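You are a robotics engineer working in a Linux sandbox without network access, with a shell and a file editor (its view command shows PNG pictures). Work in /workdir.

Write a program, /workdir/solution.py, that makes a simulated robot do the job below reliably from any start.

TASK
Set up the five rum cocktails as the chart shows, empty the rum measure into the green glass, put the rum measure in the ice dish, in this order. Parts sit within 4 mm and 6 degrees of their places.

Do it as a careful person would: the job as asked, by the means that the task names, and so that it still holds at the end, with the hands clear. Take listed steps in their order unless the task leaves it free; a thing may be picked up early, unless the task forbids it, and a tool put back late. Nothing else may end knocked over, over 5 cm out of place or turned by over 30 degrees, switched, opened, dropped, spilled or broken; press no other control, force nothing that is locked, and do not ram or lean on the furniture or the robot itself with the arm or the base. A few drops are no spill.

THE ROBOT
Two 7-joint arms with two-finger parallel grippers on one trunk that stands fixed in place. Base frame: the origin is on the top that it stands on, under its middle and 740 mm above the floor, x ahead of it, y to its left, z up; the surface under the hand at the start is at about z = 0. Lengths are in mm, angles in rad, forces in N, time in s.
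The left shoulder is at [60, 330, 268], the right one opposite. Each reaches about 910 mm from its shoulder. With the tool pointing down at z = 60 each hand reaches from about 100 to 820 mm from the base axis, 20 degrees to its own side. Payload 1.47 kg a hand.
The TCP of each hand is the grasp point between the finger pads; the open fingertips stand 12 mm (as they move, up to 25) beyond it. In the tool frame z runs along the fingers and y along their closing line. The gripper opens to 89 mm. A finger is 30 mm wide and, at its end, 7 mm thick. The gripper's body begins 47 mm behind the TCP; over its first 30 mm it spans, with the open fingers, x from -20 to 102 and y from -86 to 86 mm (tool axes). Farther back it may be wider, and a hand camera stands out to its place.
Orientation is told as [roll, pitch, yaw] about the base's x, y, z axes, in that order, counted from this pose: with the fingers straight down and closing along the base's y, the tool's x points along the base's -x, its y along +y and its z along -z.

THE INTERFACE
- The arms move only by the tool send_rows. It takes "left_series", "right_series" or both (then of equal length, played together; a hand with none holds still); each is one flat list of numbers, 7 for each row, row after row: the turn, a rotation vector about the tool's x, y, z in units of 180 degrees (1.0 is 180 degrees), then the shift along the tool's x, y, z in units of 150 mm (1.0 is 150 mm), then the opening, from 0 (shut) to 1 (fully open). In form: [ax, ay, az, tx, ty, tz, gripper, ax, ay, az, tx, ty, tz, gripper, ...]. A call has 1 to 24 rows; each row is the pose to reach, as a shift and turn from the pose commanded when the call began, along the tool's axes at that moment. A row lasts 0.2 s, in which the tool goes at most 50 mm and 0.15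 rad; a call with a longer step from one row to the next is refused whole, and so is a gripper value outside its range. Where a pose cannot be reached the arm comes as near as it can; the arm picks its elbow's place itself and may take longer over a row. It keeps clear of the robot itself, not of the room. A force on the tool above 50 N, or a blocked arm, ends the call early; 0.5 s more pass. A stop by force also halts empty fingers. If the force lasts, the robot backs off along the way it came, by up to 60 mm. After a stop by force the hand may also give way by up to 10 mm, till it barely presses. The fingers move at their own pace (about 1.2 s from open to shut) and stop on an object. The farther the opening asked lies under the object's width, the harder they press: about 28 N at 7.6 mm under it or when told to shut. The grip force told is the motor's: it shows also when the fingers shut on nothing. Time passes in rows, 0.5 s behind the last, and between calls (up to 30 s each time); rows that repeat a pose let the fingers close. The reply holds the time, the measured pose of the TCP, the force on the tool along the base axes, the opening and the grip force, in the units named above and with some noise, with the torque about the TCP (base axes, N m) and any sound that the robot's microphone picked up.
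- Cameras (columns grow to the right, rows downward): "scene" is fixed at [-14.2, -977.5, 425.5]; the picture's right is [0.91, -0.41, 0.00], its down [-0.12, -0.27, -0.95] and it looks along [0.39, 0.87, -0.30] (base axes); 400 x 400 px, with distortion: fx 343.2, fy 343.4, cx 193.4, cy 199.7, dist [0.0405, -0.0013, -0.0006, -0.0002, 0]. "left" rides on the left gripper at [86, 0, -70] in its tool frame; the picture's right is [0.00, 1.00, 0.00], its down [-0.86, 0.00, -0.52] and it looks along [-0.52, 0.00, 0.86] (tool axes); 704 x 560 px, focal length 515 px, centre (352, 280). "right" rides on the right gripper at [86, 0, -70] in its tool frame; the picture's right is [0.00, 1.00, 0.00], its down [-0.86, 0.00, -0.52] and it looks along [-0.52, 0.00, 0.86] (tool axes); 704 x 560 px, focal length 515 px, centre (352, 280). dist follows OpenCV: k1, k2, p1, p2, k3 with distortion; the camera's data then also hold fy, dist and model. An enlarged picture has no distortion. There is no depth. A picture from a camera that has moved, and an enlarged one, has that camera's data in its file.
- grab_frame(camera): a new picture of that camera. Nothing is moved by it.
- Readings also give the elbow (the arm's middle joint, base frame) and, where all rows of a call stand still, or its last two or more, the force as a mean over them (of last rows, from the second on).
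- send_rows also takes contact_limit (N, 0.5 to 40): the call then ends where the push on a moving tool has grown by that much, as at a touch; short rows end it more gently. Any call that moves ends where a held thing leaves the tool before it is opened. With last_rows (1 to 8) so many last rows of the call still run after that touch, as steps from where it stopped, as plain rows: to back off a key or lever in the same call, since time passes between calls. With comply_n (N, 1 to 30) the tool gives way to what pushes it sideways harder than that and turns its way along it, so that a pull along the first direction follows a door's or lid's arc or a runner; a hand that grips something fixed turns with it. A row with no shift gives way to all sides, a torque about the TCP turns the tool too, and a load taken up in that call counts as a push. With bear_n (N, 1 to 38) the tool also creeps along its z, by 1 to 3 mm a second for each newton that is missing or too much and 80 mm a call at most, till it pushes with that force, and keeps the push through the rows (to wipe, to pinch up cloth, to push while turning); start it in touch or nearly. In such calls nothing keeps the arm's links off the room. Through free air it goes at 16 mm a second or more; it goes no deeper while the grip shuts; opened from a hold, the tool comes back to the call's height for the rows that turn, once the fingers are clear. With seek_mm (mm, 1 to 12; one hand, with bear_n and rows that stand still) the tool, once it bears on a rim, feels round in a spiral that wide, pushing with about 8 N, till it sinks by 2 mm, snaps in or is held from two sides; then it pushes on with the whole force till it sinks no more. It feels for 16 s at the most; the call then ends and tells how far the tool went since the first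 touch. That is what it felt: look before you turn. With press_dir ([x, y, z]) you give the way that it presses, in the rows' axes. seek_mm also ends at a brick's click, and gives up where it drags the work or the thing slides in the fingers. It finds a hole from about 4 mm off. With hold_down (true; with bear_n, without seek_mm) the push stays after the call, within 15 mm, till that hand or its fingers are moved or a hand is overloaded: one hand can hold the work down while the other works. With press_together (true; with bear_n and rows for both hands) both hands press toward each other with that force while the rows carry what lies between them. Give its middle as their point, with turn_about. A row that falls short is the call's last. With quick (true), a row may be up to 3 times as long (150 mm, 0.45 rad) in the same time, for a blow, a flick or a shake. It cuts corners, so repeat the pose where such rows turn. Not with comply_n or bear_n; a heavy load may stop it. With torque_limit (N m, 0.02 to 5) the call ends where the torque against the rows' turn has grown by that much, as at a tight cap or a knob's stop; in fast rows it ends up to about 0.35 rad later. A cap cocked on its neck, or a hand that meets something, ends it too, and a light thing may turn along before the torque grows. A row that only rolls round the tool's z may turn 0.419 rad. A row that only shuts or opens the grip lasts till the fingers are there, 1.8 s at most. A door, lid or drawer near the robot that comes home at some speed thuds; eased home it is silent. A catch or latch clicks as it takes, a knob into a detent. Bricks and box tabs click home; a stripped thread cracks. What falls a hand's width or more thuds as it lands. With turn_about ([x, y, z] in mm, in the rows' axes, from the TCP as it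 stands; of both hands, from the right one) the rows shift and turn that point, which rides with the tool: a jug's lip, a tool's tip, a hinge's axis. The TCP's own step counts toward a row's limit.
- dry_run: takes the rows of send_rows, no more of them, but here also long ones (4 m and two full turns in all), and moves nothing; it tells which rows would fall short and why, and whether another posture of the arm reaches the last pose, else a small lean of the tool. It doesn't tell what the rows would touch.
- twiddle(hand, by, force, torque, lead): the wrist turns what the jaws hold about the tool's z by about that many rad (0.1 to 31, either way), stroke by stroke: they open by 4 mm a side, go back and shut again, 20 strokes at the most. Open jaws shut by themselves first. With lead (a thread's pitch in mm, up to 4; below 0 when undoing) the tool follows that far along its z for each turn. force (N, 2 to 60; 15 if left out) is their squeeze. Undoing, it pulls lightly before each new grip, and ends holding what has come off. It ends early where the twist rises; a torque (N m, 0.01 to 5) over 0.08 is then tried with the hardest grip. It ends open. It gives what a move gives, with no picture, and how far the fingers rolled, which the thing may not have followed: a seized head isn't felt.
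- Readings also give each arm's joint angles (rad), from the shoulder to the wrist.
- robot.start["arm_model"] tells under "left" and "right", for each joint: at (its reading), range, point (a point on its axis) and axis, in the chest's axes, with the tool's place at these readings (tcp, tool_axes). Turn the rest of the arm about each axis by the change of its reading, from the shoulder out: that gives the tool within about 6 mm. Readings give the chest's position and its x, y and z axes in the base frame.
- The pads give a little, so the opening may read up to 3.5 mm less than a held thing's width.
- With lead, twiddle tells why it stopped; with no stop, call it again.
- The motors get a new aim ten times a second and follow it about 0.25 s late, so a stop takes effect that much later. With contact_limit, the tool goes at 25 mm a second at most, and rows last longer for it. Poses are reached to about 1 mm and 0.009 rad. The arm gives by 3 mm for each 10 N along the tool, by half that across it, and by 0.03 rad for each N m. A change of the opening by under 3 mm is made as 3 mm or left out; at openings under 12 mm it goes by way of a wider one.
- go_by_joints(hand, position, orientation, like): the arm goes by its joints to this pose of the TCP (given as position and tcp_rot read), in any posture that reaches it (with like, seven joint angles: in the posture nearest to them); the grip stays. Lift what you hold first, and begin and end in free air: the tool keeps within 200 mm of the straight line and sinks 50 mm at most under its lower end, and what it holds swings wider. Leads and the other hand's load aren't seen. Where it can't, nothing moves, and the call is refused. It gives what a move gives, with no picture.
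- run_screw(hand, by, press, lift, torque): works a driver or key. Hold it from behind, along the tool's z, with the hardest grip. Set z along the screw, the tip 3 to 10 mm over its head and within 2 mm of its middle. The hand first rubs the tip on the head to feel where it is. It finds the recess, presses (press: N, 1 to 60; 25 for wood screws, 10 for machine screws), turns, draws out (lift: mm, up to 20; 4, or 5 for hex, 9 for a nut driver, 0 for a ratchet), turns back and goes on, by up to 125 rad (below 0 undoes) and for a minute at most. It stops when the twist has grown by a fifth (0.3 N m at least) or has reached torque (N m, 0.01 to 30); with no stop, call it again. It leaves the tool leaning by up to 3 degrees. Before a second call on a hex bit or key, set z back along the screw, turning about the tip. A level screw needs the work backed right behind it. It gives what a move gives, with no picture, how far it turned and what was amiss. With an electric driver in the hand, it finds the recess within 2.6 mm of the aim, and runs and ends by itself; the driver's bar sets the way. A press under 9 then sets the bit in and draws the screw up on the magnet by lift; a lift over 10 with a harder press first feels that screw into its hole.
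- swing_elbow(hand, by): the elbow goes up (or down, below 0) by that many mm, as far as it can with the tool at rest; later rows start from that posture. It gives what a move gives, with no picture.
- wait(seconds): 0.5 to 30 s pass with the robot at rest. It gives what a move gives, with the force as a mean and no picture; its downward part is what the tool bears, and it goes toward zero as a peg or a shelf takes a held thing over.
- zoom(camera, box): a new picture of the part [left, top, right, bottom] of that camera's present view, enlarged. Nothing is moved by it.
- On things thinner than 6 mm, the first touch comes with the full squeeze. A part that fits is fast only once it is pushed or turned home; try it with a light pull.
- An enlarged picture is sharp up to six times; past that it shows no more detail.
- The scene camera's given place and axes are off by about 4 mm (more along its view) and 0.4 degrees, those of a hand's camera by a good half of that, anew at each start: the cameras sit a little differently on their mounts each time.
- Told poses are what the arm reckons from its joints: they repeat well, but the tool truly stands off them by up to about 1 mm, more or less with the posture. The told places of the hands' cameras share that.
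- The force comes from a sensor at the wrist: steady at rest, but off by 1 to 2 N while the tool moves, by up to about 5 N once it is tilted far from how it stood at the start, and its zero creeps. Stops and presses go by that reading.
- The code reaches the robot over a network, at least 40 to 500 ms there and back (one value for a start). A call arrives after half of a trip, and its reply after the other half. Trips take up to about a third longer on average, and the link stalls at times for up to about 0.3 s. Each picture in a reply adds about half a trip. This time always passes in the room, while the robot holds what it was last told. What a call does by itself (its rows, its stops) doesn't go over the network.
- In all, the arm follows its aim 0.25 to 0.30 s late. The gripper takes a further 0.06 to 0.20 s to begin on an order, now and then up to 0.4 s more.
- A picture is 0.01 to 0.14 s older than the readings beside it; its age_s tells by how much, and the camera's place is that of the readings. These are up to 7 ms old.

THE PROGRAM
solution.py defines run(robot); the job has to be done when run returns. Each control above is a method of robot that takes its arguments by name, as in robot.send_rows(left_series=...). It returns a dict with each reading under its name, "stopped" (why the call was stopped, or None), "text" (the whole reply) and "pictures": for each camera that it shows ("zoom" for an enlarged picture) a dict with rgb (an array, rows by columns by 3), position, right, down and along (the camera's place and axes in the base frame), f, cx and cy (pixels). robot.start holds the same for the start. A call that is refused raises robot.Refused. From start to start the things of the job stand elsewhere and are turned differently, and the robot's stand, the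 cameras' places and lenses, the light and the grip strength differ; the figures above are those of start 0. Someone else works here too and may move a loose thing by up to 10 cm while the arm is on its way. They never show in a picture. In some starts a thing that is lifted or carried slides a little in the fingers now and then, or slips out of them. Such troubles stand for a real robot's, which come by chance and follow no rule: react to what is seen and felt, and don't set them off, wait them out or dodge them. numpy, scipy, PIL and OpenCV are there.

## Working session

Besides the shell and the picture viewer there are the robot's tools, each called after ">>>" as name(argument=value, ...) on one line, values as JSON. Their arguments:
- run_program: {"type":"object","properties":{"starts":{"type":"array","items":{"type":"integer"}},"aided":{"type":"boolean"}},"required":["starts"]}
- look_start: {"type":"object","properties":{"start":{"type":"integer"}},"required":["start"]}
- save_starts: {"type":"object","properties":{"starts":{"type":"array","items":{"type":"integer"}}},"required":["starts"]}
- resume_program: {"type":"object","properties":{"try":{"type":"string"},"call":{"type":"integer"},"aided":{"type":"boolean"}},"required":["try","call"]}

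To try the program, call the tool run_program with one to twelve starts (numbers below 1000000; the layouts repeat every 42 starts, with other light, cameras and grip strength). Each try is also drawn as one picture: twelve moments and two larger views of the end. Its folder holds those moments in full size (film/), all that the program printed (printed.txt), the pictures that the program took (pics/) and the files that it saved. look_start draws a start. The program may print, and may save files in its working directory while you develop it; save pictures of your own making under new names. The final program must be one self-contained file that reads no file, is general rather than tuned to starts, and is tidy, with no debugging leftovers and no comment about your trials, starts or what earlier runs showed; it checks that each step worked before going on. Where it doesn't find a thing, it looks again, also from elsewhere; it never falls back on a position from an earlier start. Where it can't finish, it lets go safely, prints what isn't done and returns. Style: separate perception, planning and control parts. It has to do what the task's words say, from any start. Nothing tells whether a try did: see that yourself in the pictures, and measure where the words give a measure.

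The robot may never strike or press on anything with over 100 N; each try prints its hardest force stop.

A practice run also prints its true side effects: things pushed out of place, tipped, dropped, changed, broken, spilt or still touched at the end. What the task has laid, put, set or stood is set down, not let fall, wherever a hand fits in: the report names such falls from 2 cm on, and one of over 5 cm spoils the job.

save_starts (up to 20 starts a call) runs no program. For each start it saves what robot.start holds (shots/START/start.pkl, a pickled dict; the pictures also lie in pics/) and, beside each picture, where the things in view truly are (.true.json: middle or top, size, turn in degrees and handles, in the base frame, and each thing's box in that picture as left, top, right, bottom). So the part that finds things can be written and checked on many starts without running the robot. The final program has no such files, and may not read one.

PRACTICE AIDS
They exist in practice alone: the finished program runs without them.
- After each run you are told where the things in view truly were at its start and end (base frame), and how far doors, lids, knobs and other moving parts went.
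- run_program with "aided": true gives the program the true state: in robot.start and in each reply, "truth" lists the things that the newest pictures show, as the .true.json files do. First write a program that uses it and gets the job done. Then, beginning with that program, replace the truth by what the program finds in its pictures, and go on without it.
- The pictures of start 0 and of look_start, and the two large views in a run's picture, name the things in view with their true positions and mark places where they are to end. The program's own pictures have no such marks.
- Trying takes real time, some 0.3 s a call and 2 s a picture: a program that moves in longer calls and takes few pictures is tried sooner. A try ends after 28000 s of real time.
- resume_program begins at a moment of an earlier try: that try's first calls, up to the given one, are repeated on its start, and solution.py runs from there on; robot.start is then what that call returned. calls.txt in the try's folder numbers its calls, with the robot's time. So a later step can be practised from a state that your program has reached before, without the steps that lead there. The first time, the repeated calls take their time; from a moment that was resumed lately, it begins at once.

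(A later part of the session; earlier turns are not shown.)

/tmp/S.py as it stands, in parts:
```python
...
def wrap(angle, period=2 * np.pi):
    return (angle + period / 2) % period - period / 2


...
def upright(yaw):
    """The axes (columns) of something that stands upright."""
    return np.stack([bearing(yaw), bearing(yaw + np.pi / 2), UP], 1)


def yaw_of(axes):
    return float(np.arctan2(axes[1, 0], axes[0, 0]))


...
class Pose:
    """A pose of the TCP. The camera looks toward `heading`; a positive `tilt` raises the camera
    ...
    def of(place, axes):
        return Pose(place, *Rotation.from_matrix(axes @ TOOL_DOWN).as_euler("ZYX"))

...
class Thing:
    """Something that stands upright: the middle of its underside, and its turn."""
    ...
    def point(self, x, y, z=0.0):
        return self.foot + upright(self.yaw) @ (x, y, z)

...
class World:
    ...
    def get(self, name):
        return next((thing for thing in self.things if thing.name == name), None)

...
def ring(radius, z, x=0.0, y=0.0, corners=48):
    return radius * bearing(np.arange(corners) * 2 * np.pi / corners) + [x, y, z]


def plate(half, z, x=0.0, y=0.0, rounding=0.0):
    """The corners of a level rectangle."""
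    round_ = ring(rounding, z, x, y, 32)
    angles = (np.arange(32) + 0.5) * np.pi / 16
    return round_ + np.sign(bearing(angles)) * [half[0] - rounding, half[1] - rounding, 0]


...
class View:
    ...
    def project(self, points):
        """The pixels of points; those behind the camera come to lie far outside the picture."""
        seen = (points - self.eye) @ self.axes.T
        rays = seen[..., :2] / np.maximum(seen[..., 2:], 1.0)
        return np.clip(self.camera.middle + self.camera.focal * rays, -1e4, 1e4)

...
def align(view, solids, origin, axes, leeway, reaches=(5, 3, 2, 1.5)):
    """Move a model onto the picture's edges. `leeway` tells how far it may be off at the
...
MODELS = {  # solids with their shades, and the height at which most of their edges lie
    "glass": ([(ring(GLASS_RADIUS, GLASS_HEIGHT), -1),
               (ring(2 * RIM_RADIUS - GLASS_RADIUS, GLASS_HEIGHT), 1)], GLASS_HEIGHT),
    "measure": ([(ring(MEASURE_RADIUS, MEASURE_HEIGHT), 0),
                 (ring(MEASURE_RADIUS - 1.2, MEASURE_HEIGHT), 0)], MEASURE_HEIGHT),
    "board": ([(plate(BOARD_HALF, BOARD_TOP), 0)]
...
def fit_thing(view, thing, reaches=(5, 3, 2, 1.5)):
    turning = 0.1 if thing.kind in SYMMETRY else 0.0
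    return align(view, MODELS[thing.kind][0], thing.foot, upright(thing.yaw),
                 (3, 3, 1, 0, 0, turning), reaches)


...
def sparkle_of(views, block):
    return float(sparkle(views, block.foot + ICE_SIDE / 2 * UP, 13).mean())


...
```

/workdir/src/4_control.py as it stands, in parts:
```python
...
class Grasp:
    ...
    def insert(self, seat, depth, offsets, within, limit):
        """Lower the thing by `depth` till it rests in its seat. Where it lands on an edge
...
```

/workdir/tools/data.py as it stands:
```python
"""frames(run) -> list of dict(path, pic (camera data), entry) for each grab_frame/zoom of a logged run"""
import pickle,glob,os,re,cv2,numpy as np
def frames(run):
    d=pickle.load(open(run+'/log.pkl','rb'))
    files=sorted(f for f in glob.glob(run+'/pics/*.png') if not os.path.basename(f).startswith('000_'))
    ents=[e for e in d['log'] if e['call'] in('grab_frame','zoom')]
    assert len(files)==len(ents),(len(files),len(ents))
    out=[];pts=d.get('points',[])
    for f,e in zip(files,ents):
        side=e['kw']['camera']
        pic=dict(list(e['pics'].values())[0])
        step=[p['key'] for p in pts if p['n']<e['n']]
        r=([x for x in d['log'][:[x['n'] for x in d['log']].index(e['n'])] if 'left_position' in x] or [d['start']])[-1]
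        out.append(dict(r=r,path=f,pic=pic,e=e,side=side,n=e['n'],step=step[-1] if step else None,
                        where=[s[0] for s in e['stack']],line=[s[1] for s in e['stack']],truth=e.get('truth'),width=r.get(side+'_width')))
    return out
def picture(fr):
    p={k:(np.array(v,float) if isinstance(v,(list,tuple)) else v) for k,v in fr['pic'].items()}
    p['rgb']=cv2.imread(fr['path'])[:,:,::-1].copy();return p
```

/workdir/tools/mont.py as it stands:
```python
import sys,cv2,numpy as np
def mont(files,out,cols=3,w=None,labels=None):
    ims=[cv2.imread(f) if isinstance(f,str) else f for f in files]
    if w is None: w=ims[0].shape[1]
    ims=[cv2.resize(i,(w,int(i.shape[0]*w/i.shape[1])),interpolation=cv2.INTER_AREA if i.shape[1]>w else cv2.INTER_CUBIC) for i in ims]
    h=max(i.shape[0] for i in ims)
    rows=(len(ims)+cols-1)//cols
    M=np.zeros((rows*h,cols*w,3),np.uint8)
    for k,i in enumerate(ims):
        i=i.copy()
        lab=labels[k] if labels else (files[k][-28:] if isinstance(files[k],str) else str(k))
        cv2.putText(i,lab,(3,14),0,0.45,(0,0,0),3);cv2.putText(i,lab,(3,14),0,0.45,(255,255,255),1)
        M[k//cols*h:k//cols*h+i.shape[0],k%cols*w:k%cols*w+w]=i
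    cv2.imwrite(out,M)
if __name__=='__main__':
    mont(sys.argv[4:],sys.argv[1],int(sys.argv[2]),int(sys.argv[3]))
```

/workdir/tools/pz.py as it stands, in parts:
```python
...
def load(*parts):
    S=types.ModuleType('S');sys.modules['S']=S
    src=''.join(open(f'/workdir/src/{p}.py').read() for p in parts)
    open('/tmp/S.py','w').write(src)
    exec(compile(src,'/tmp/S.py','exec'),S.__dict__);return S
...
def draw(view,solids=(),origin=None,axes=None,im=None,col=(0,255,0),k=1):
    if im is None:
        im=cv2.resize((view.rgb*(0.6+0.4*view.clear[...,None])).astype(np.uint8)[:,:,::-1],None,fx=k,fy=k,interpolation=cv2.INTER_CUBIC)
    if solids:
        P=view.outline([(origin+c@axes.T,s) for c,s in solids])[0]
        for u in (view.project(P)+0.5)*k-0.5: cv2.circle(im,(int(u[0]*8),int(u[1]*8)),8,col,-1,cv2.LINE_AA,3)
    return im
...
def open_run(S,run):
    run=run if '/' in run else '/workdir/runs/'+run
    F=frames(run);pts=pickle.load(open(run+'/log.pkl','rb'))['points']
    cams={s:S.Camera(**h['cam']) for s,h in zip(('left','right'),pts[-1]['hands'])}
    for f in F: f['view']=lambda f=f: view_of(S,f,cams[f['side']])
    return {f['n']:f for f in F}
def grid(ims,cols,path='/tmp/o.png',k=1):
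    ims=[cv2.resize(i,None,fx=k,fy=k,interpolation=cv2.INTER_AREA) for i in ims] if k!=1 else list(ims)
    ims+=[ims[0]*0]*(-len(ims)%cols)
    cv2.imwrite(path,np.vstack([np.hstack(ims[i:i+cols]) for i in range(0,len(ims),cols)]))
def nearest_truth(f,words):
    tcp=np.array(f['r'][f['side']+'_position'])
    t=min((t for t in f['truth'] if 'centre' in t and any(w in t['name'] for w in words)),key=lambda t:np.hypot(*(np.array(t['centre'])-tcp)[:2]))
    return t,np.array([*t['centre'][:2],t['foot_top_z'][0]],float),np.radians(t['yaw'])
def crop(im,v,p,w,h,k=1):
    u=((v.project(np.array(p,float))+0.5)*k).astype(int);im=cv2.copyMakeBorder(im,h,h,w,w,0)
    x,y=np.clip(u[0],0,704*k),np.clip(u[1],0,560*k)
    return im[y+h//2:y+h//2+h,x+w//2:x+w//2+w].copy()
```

```bash
cd /workdir && cat > /tmp/i2.py <<'E'
import sys,pickle,glob,numpy as np
np.set_printoptions(precision=1,suppress=True)
w=lambda a,p:(a+p/2)%p-p/2
rows=[]
for run in sorted(glob.glob('/workdir/runs/02[5-7]*')):
    L=pickle.load(open(run+'/log.pkl','rb'))['log'];G={}
    for i,e in enumerate(L):
        for x in e.get('truth') or []:
            if x['name'].endswith('glass'): G[x['name']]=x
        st=[s[0] for s in e['stack']]
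        if 'add_ice' in st and 'let_go' in st and 'set_opening' in st:
            s='left' if 'left_series' in e['kw'] else 'right';tcp=np.array(e[s+'_position'])
            def ice(e):
                c=[x for x in e.get('truth') or [] if x['name']=='ice block']
                return min(c,key=lambda x:np.hypot(*(x['centre']-tcp)[:2])) if c else None
            a,b,c=ice(L[i-1]),ice(e),ice(L[i+2])
            if not a or not c: continue
            g=min(G.values(),key=lambda x:np.hypot(*(x['centre']-tcp)[:2]))
            h=L[i-1][s+'_tcp_rot'];u=np.array([[np.cos(h[2]),np.sin(h[2])],[-np.sin(h[2]),np.cos(h[2])]])
            rows.append((abs(w(c['yaw']-a['yaw'],90)),run[14:],'dyaw',w(c['yaw']-a['yaw'],90),'tilt',round(h[1],2),a['tilt'],'off',u@(np.array(a['centre'])-g['centre'])[:2],'z',a['centre'][2],'tcp',u@(np.array(a['centre'])-tcp)[:2],'after',u@(np.array(c['centre'])-g['centre'])[:2],'F',L[i-1][s+'_contact_force'][2],L[i-1][s+'_finger_force'],e.get('heard')))
for r in sorted(rows,reverse=True): print(*r[1:])
E
python3 /tmp/i2.py
```

```text
Traceback (most recent call last):
  File "/tmp/i2.py", line 21, in <module>
    for r in sorted(rows,reverse=True): print(*r[1:])
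             ~~~~~~^^^^^^^^^^^^^^^^^^^
ValueError: The truth value of an array with more than one element is ambiguous. Use a.any() or a.all()
```

```bash
cd /workdir && sed -i 's/sorted(rows,reverse=True)/sorted(rows,key=lambda r:-r[0])/' /tmp/i2.py && python3 /tmp/i2.py
```

```text
027_start14 dyaw -10.0 tilt -0.24 1 off [-0.6  0.8] z 91.0 tcp [3.5 0.3] after [0.8 0.6] F 0.2 16.6 None
026_start13 dyaw -7.0 tilt -0.0 1 off [-1.7 -1. ] z 85.0 tcp [-0.4 -0.6] after [ 1.4 -0.3] F -0.4 16.4 None
027_start4 dyaw 7.0 tilt -0.24 1 off [-0.7  0.7] z 91.0 tcp [2.1 0.1] after [-0.7 -0.7] F -0.5 18.4 None
027_start29 dyaw 5.0 tilt -0.0 0 off [0. 0.] z 87.0 tcp [0.2 0.3] after [-1.1 -0.9] F 0.0 16.3 None
027_start33 dyaw -5.0 tilt 0.0 0 off [-0.5  1.3] z 88.0 tcp [-0.5  0.3] after [0.4 0.9] F -0.1 15.8 None
027_start7 dyaw -5.0 tilt 0.01 0 off [0. 0.] z 88.0 tcp [-0.6  0.2] after [-1.  0.] F 0.1 18.8 None
027_start13 dyaw 4.0 tilt -0.25 0 off [-2.2 -0.2] z 91.0 tcp [2.  0.4] after [0.3 1.4] F -0.4 16.4 None
027_start16 dyaw 4.0 tilt -0.25 0 off [-3.1 -0.4] z 91.0 tcp [ 1.1 -0.2] after [0.9 0.4] F 0.1 15.9 None
027_start6 dyaw -4.0 tilt 0.0 1 off [0. 0.] z 85.0 tcp [ 1.2 -0.1] after [-0.9 -1.1] F -0.1 16.1 None
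026_start3 dyaw 3.0 tilt -0.24 1 off [-1.2 -0.7] z 92.0 tcp [2.6 0.1] after [ 1.  -0.3] F -0.2 16.5 None
026_start7 dyaw 3.0 tilt 0.0 0 off [-0.6  0.8] z 88.0 tcp [-0.6  0.1] after [-0.5  2.2] F 0.0 18.5 None
025_start6 dyaw -2.0 tilt -0.0 0 off [0. 0.] z 88.0 tcp [1.4 0.1] after [0.3 0.9] F 0.0 16.2 None
025_start9 dyaw -2.0 tilt -0.25 0 off [-0.9 -0.5] z 86.0 tcp [ 1.6 -1. ] after [-2.2 -0.1] F -0.3 16.0 None
026_start1 dyaw 2.0 tilt 0.0 1 off [-0.8 -0.7] z 85.0 tcp [-1.  -0.6] after [ 0.7 -0.8] F 0.1 18.3 None
026_start13 dyaw -2.0 tilt -0.0 0 off [-1.   0.2] z 88.0 tcp [-0.4 -0.3] after [-1.   0.2] F -0.1 16.0 None
026_start13 dyaw -2.0 tilt -0.0 1 off [-0.8  0.6] z 88.0 tcp [-0.6  0.4] after [-1.4 -0.3] F -0.3 16.0 None
026_start33 dyaw 2.0 tilt 0.0 0 off [-2.7 -1. ] z 88.0 tcp [-0.9 -0.5] after [ 0.5 -1.3] F -0.2 16.8 None
026_start4 dyaw -2.0 tilt 0.01 1 off [-0.7  0.7] z 88.0 tcp [-0.7 -0.1] after [ 1.4 -0.1] F -0.4 16.2 None
026_start7 dyaw 2.0 tilt -0.0 0 off [0. 0.] z 88.0 tcp [-0.1  0. ] after [-0. -1.] F -0.3 18.2 None
027_start4 dyaw 2.0 tilt 0.0 0 off [-2.   0.9] z 88.0 tcp [-0.6  0.3] after [-1.  1.] F -1.1 15.9 None
027_start6 dyaw -2.0 tilt 0.01 0 off [-1.3 -0.6] z 88.0 tcp [-0.5 -0.2] after [-0.9  0.3] F 0.1 16.3 None
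027_start9 dyaw -2.0 tilt -0.25 0 off [-2.   0.4] z 91.0 tcp [ 2.3 -0.2] after [ 0.8 -1.2] F -0.1 16.1 None
027_start9 dyaw 2.0 tilt -0.24 1 off [-1.2 -1.6] z 91.0 tcp [2.4 0.1] after [0. 0.] F -0.4 16.5 None
025_start9 dyaw -1.0 tilt -0.25 0 off [ 1.  -0.2] z 86.0 tcp [ 3.3 -0.4] after [0. 0.] F -0.1 15.9 None
025_start9 dyaw -1.0 tilt -0.25 1 off [-0.8  0.6] z 84.0 tcp [ 2.6 -0.4] after [-2. -1.] F 0.1 15.7 None
026_start10 dyaw 1.0 tilt 0.0 0 off [-1.  -0.2] z 88.0 tcp [-1.  0.] after [-1.  -0.2] F -0.4 17.9 None
026_start11 dyaw -1.0 tilt -0.25 0 off [-1.3 -0.6] z 91.0 tcp [2.4 0.1] after [-1.3 -0.6] F -0.2 16.8 None
026_start11 dyaw 1.0 tilt -0.25 0 off [-1.4  1.4] z 90.0 tcp [1.9 0.4] after [-0.7  0.7] F -0.3 16.3 None
026_start29 dyaw 1.0 tilt 0.0 0 off [-0.9  1.1] z 87.0 tcp [-0.6  0.4] after [-1.   0.1] F 0.0 16.1 None
026_start29 dyaw 1.0 tilt 0.0 0 off [-1.8  1. ] z 88.0 tcp [-1.1  0.3] after [-1.8  1. ] F 0.0 16.0 None
026_start29 dyaw 1.0 tilt 0.0 0 off [-1.4  0.2] z 88.0 tcp [-1.2  0.1] after [-1.4  0.2] F 0.1 16.2 None
026_start3 dyaw 1.0 tilt 0.01 1 off [-2.  -0.9] z 88.0 tcp [-1.1 -0.4] after [1.3 1.5] F -0.6 16.4 None
027_start16 dyaw -1.0 tilt 0.25 1 off [-1.4 -0.1] z 92.0 tcp [-4.5  0.8] after [ 0.1 -1.4] F 0.2 16.4 None
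027_start4 dyaw -1.0 tilt -0.0 0 off [0. 0.] z 88.0 tcp [ 0.5 -0.3] after [0. 0.] F 0.1 18.2 None
027_start6 dyaw 1.0 tilt -0.25 0 off [-0.7  0.7] z 91.0 tcp [4.  0.2] after [-0.7  0.7] F 0.1 15.8 None
027_start7 dyaw 1.0 tilt 0.0 0 off [-0.9  0.4] z 87.0 tcp [-0.4 -0.3] after [-0.9 -1.8] F 0.1 17.9 None
027_start7 dyaw 1.0 tilt -0.25 0 off [-2.2 -0.5] z 91.0 tcp [1.8 1.3] after [-0.8 -0.6] F 0.0 18.5 None
025_start6 dyaw 0.0 tilt -0.0 0 off [0. 0.] z 85.0 tcp [-0.   0.3] after [0. 0.] F 0.2 16.1 None
026_start1 dyaw 0.0 tilt 0.0 0 off [-1. -0.] z 88.0 tcp [-1.1  0.4] after [-1. -0.] F 0.2 18.1 None
026_start1 dyaw 0.0 tilt -0.0 0 off [-0.9  0.4] z 88.0 tcp [-0.3 -0.6] after [-0.9  0.4] F 0.5 17.9 None
026_start10 dyaw 0.0 tilt -0.0 0 off [-1.2 -0.7] z 88.0 tcp [ 0.  -0.3] after [0. 0.] F -0.2 18.3 None
026_start10 dyaw 0.0 tilt 0.0 0 off [0. 0.] z 88.0 tcp [-0.4 -0. ] after [-0.8  0.6] F -0.3 17.7 None
026_start11 dyaw 0.0 tilt -0.0 0 off [0. 0.] z 88.0 tcp [-0.4  0.8] after [ 0.1 -1. ] F -0.2 16.3 None
026_start3 dyaw 0.0 tilt 0.0 1 off [-0.9 -0.4] z 88.0 tcp [0.5 0. ] after [-0.9 -0.4] F -0.6 16.0 None
026_start33 dyaw 0.0 tilt 0.01 0 off [0. 0.] z 86.0 tcp [ 0.3 -0.6] after [-1.  0.] F -0.3 16.4 None
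026_start33 dyaw 0.0 tilt -0.25 0 off [-0.8 -0.6] z 91.0 tcp [ 2.9 -0.3] after [0.1 1.4] F -0.3 16.0 None
026_start4 dyaw 0.0 tilt 0.0 0 off [-1. -0.] z 88.0 tcp [-0.8 -0.6] after [-1.  1.] F 0.1 18.2 None
026_start4 dyaw 0.0 tilt 0.0 0 off [-1.3 -0.5] z 88.0 tcp [-0.6 -0.4] after [-0.4 -0.9] F 0.2 18.4 None
026_start7 dyaw 0.0 tilt 0.0 0 off [-1.3 -0.5] z 88.0 tcp [-0.4 -0.1] after [-1.3 -0.5] F -0.1 17.7 None
027_start12 dyaw 0.0 tilt 0.0 1 off [0. 0.] z 88.0 tcp [-0.4 -0.1] after [0. 0.] F 0.2 16.3 None
027_start12 dyaw 0.0 tilt 0.01 1 off [-0.9  0.4] z 88.0 tcp [ 0.3 -0.3] after [1.3 0.4] F 0.2 17.4 None
027_start13 dyaw 0.0 tilt -0.25 0 off [-1.   0.2] z 91.0 tcp [2.5 0.5] after [-1.1 -0.8] F -0.2 16.0 None
027_start13 dyaw 0.0 tilt 0.0 1 off [ 0.8 -0.6] z 88.0 tcp [0.3 0.1] after [0.3 2.2] F -0.3 16.3 None
027_start14 dyaw 0.0 tilt -0.25 0 off [-1.   0.1] z 91.0 tcp [3.8 0.4] after [-1.   0.1] F -0.9 18.0 None
027_start14 dyaw 0.0 tilt -0.45 0 off [-2.2  0.1] z 92.0 tcp [4.5 0.9] after [-0.4  1.4] F -1.2 17.5 None
027_start16 dyaw 0.0 tilt -0.0 0 off [-1.9  0.5] z 89.0 tcp [-1.   0.2] after [-0.5 -1.9] F 0.9 16.6 None
027_start29 dyaw 0.0 tilt -0.0 0 off [-1.4 -0.4] z 88.0 tcp [ 0.2 -0.7] after [-2.2  0.1] F 0.1 16.0 None
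027_start29 dyaw 0.0 tilt -0.25 0 off [-1.4  0.2] z 91.0 tcp [2.4 0.4] after [ 0.6 -0.8] F -0.1 15.9 None
027_start33 dyaw 0.0 tilt 0.01 0 off [-1.  1.] z 88.0 tcp [-0.9  0.2] after [-1.  0.] F -0.1 16.2 None
027_start33 dyaw 0.0 tilt -0.25 1 off [-0.8 -0.6] z 91.0 tcp [ 2.8 -0.4] after [-1.5 -1.3] F -0.1 15.6 None
027_start9 dyaw 0.0 tilt -0.24 1 off [-1.4  0.4] z 91.0 tcp [ 2.2 -0. ] after [-1.4  0.4] F 0.0 16.5 None
```

```bash
cd /workdir && cat > /tmp/i3.py <<'E'
import sys,time;sys.path.insert(0,'/workdir/tools')
from pz import *
S=load('1_facts','2a_core','2b_find');S.print=lambda *a:0
ims=[]
for run in sorted(glob.glob('/workdir/runs/027*'))[::2]:
    F=open_run(S,run)
    for n,f in F.items():
        if f['where'][-2]=='add_ice':
            t,foot,yaw=nearest_truth(f,['ice block']);v=f['view']()
            im=crop(draw(v),v,foot+[0,0,35],260,260);ims.append(im)
grid(ims[:15],5)
E
python3 /tmp/i3.py
```

```text
(no output)
```

View /tmp/o.png

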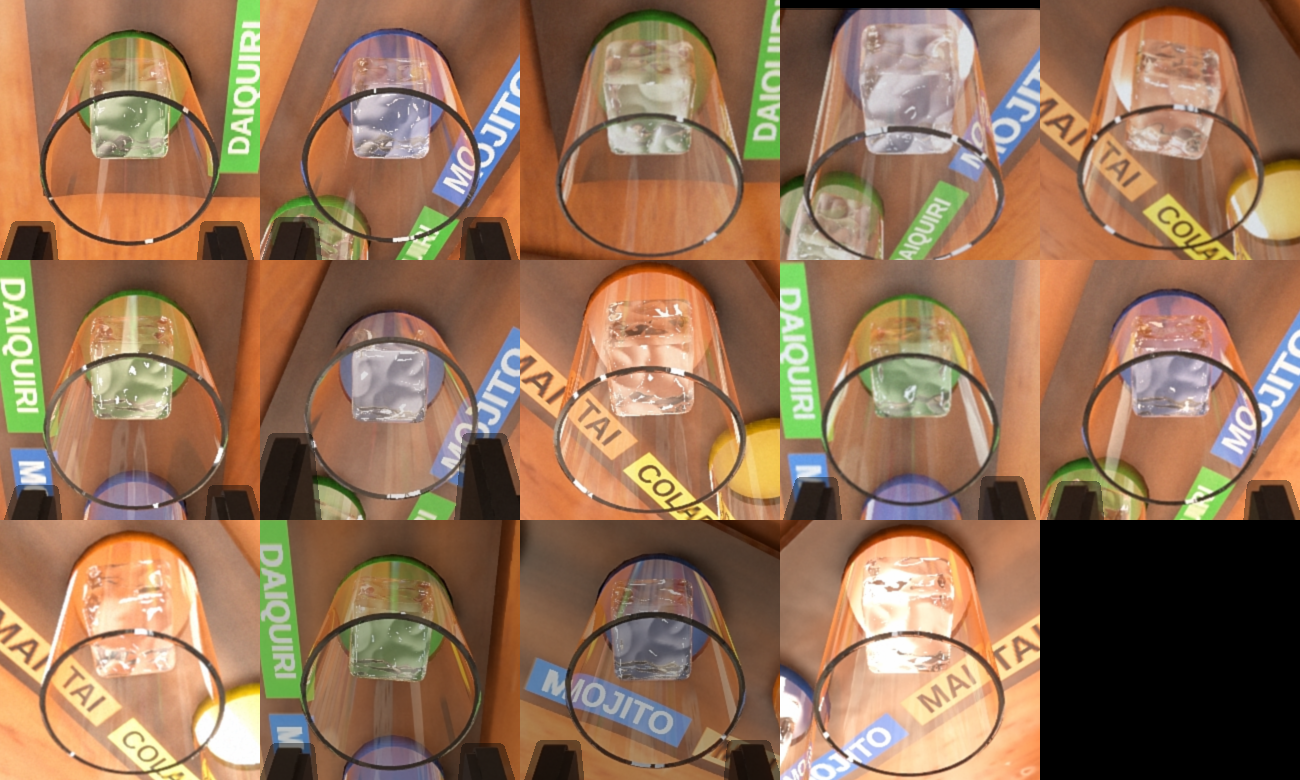

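```bash
cd /workdir && cat > /tmp/i4.py <<'E'
import sys,time;sys.path.insert(0,'/workdir/tools')
from pz import *
S=load('1_facts','2a_core','2b_find');S.print=lambda *a:0
def fit_in(v,block):
    fits=[S.fit_thing(v,S.replace(block,yaw=block.yaw+t,foot=block.point(*sh)),(4,3,2,1.5)) for t in np.radians(np.arange(-42,45,7)) for sh in ((0,0),(1.5,1.5),(1.5,-1.5),(-1.5,1.5),(-1.5,-1.5))]
    return max(fits,key=lambda f:f.support)
E=[]
for run in sorted(glob.glob('/workdir/runs/02[5-7]*')):
    F=open_run(S,run);o=[];prev=None
    for n,f in F.items():
        if f['where'][-2]=='add_ice':
            t,foot,yaw=nearest_truth(f,['ice block']);g,gf,_=nearest_truth(f,['glass']);v=f['view']()
            b=S.Thing('ice',gf+[0,0,14.5],S.Pose.of(v.tcp,v.tool).heading)
            fit=fit_in(v,b);e=np.degrees(S.wrap(S.yaw_of(fit.axes)-yaw,np.pi/2));E.append(e)
            o.append(f"{e:5.1f} s{fit.support:.2f} m{S.sparkle_of([v],b):.2f} |")
        if f['step'] and f['step'][0]=='garnish' and f['step'][1][0] in('yellow','red') and f['where'][-3]=='bring' and f['step']!=prev:
            prev=f['step'];g,gf,_=nearest_truth(f,['glass']);v=f['view']();b=S.Thing('ice',gf+[0,0,14.5],0)
            o.append(f"(s{fit_in(v,b).support:.2f} m{S.sparkle_of([v],b):.2f})")
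    print(run[14:].ljust(12),*o)
print(np.std(E))
E
python3 /tmp/i4.py
```

```text
025_start6    -2.2 s0.49 m0.68 |   0.3 s0.71 m0.27 |   0.4 s0.51 m0.71 |   1.3 s0.72 m0.32 |
025_start9     0.0 s0.43 m0.64 | -41.5 s0.00 m0.00 |   2.2 s0.39 m0.70 |   4.6 s0.43 m0.64 |   2.1 s0.42 m0.70 |   0.6 s0.49 m0.69 |
026_start1    -1.1 s0.44 m0.69 |   8.8 s0.24 m0.33 |   0.9 s0.44 m0.66 |   0.5 s0.49 m0.70 |   0.3 s0.47 m0.70 |   1.5 s0.44 m0.68 |
026_start10   -0.9 s0.46 m0.70 |  -0.3 s0.71 m0.35 |  -1.2 s0.52 m0.67 |  18.9 s0.23 m0.27 |  -0.9 s0.45 m0.66 |   1.0 s0.20 m0.28 |
026_start11    0.7 s0.45 m0.70 |   0.4 s0.77 m0.41 |   3.0 s0.44 m0.60 | -41.4 s0.00 m0.00 |  -0.7 s0.48 m0.75 | -42.5 s0.00 m0.00 |
026_start12 
026_start13   -3.1 s0.42 m0.73 | -43.8 s0.23 m0.35 |  -0.8 s0.39 m0.66 |   9.5 s0.22 m0.32 |   1.4 s0.43 m0.69 |   3.7 s0.23 m0.30 |
026_start29    0.8 s0.52 m0.69 |   0.3 s0.71 m0.41 |   1.4 s0.51 m0.72 |  -0.1 s0.72 m0.45 |  -1.7 s0.53 m0.70 |   0.1 s0.48 m0.70 |
026_start3     2.3 s0.48 m0.75 |  44.8 s0.00 m0.00 |   1.2 s0.41 m0.66 |   0.4 s0.51 m0.71 |   0.1 s0.49 m0.69 |   0.3 s0.54 m0.74 |
026_start33    0.8 s0.45 m0.65 | -39.3 s0.25 m0.29 |   1.3 s0.51 m0.70 |   0.4 s0.69 m0.43 |   0.2 s0.52 m0.73 |  20.3 s0.20 m0.40 |
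026_start4    -0.6 s0.43 m0.70 |   0.8 s0.66 m0.31 |  -0.6 s0.47 m0.66 |  -2.2 s0.43 m0.68 |  -0.1 s0.41 m0.67 |  -6.7 s0.25 m0.29 |
026_start7     0.2 s0.51 m0.65 |  33.2 s0.23 m0.25 |   0.2 s0.49 m0.67 |   0.7 s0.77 m0.22 |  -1.9 s0.48 m0.60 |  22.5 s0.26 m0.26 |
027_start12    0.3 s0.49 m0.72 |  -2.7 s0.52 m0.71 |
027_start13   -0.1 s0.43 m0.72 |   1.4 s0.40 m0.69 |  -0.6 s0.42 m0.72 | (s0.21 m0.31) (s0.31 m0.11)
027_start14    2.0 s0.48 m0.66 |   1.5 s0.50 m0.58 |  -0.1 s0.46 m0.64 | (s0.15 m0.09) (s0.23 m0.17)
027_start15 
027_start16    0.6 s0.53 m0.73 |  -1.5 s0.54 m0.65 |  -0.9 s0.47 m0.72 | (s0.24 m0.15) (s0.24 m0.29)
027_start29   -1.0 s0.55 m0.69 |  -2.9 s0.50 m0.73 |   0.8 s0.53 m0.65 | (s0.27 m0.43)
027_start3  
027_start33   -0.2 s0.43 m0.62 |   1.3 s0.45 m0.72 |   0.2 s0.46 m0.65 | (s0.18 m0.18) (s0.31 m0.36)
027_start4    -2.2 s0.41 m0.69 |   1.4 s0.47 m0.70 |   1.4 s0.47 m0.68 | (s0.16 m0.25) (s0.27 m0.50)
027_start6    -0.1 s0.52 m0.68 |  -0.2 s0.49 m0.74 |   0.7 s0.53 m0.59 | (s0.28 m0.28) (s0.30 m0.11)
027_start7    -0.7 s0.51 m0.64 |   3.2 s0.47 m0.62 |   1.3 s0.49 m0.64 | (s0.17 m0.19) (s0.17 m0.22)
027_start9    -1.5 s0.47 m0.67 |  -5.2 s0.43 m0.65 |   1.9 s0.40 m0.69 | (s0.26 m0.47) (s0.24 m0.49)
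12.036196887787472
```

```bash
cd /workdir && cat > /tmp/i5.py <<'E'
import sys,time;sys.path.insert(0,'/workdir/tools')
from pz import *
S=load('1_facts','2a_core','2b_find');S.print=lambda *a:0
D=[]
for run in sorted(glob.glob('/workdir/runs/02[5-7]*')):
    F=open_run(S,run)
    for n,f in F.items():
        if f['where'][-2]=='add_ice':
            t,foot,yaw=nearest_truth(f,['ice block']);g,gf,_=nearest_truth(f,['glass'])
            if abs(foot[2]-27.5)>3 or f['width']<33 : continue
            v=f['view']();D.append((v,gf,yaw))
print(len(D))
def test(solids,lee,reach=(4,3,2,1.5),rim=False):
    E=[];Sx=[]
    for v,gf,yaw in D:
        if rim:
            import copy;v=copy.copy(v);v.clear=v.clear.copy();cv2.polylines(v.clear,[v.project(gf+S.ring(27.9,82)).round().astype(np.int32)],True,0,14)
        h=S.Pose.of(v.tcp,v.tool).heading
        fits=[S.align(v,solids,gf+[*sh,14.5],S.upright(h+t),lee,reach) for t in np.radians(np.arange(-14,15,7)) for sh in ((0,0),(1.2,1.2),(1.2,-1.2),(-1.2,1.2),(-1.2,-1.2))]
        fit=max(fits,key=lambda f:f.support);E.append(np.degrees(S.wrap(S.yaw_of(fit.axes)-yaw,np.pi/2)));Sx.append(fit.support)
    print(np.std(E).round(2),np.sort(np.abs(E))[-5:],np.percentile(Sx,[0,50]))
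hull=S.MODELS['ice'][0]
light=[(hull[0][0],1)]
test(hull,(3,3,1,0,0,.1))
test(hull,(3,3,1,0,0,.1),rim=True)
test(light,(3,3,1,0,0,.1),rim=True)
test(hull,(1.5,1.5,1,0,0,.1),rim=True)
top=[(S.plate((15.3,15.3),29,rounding=3),0)]
test(top,(2,2,1,0,0,.1),rim=True)
test([(top[0][0],1)],(2,2,1,0,0,.1),rim=True)
E
python3 /tmp/i5.py
```

```text
93
4.82 [13.37 13.48 14.47 17.21 17.86] [0.   0.46]
5.32 [13.48 14.27 14.47 17.21 19.55] [0.   0.48]
5.27 [13.48 13.53 14.47 16.07 17.21] [0.   0.41]
5.39 [14.47 14.66 16.91 17.21 19.62] [0.   0.47]
5.22 [13.48 14.47 15.06 15.51 17.21] [0.   0.51]
5.04 [13.68 14.47 15.6  16.05 17.21] [0.   0.47]
```

```bash
cd /workdir && sed -i "s/if abs(foot\[2\]-27.5)>3 or f\['width'\]<33 : continue/if abs(foot[2]-27.5)>3 or abs(f['width']-35)>1.5 or np.hypot(*(foot-f['r'][f['side']+'_position'])[:2])>30: continue/" /tmp/i5.py && python3 /tmp/i5.py
```

```text
61
1.41 [2.61 2.65 3.3  3.79 4.61] [0.38 0.47]
2.05 [3.83 5.1  5.8  6.25 6.84] [0.41 0.5 ]
1.77 [3.14 3.77 3.86 4.87 5.78] [0.31 0.42]
1.78 [2.79 3.29 5.01 5.25 6.14] [0.41 0.5 ]
1.69 [2.37 2.39 5.17 6.08 6.38] [0.38 0.52]
1.25 [1.82 2.02 2.04 3.44 5.61] [0.34 0.48]
```

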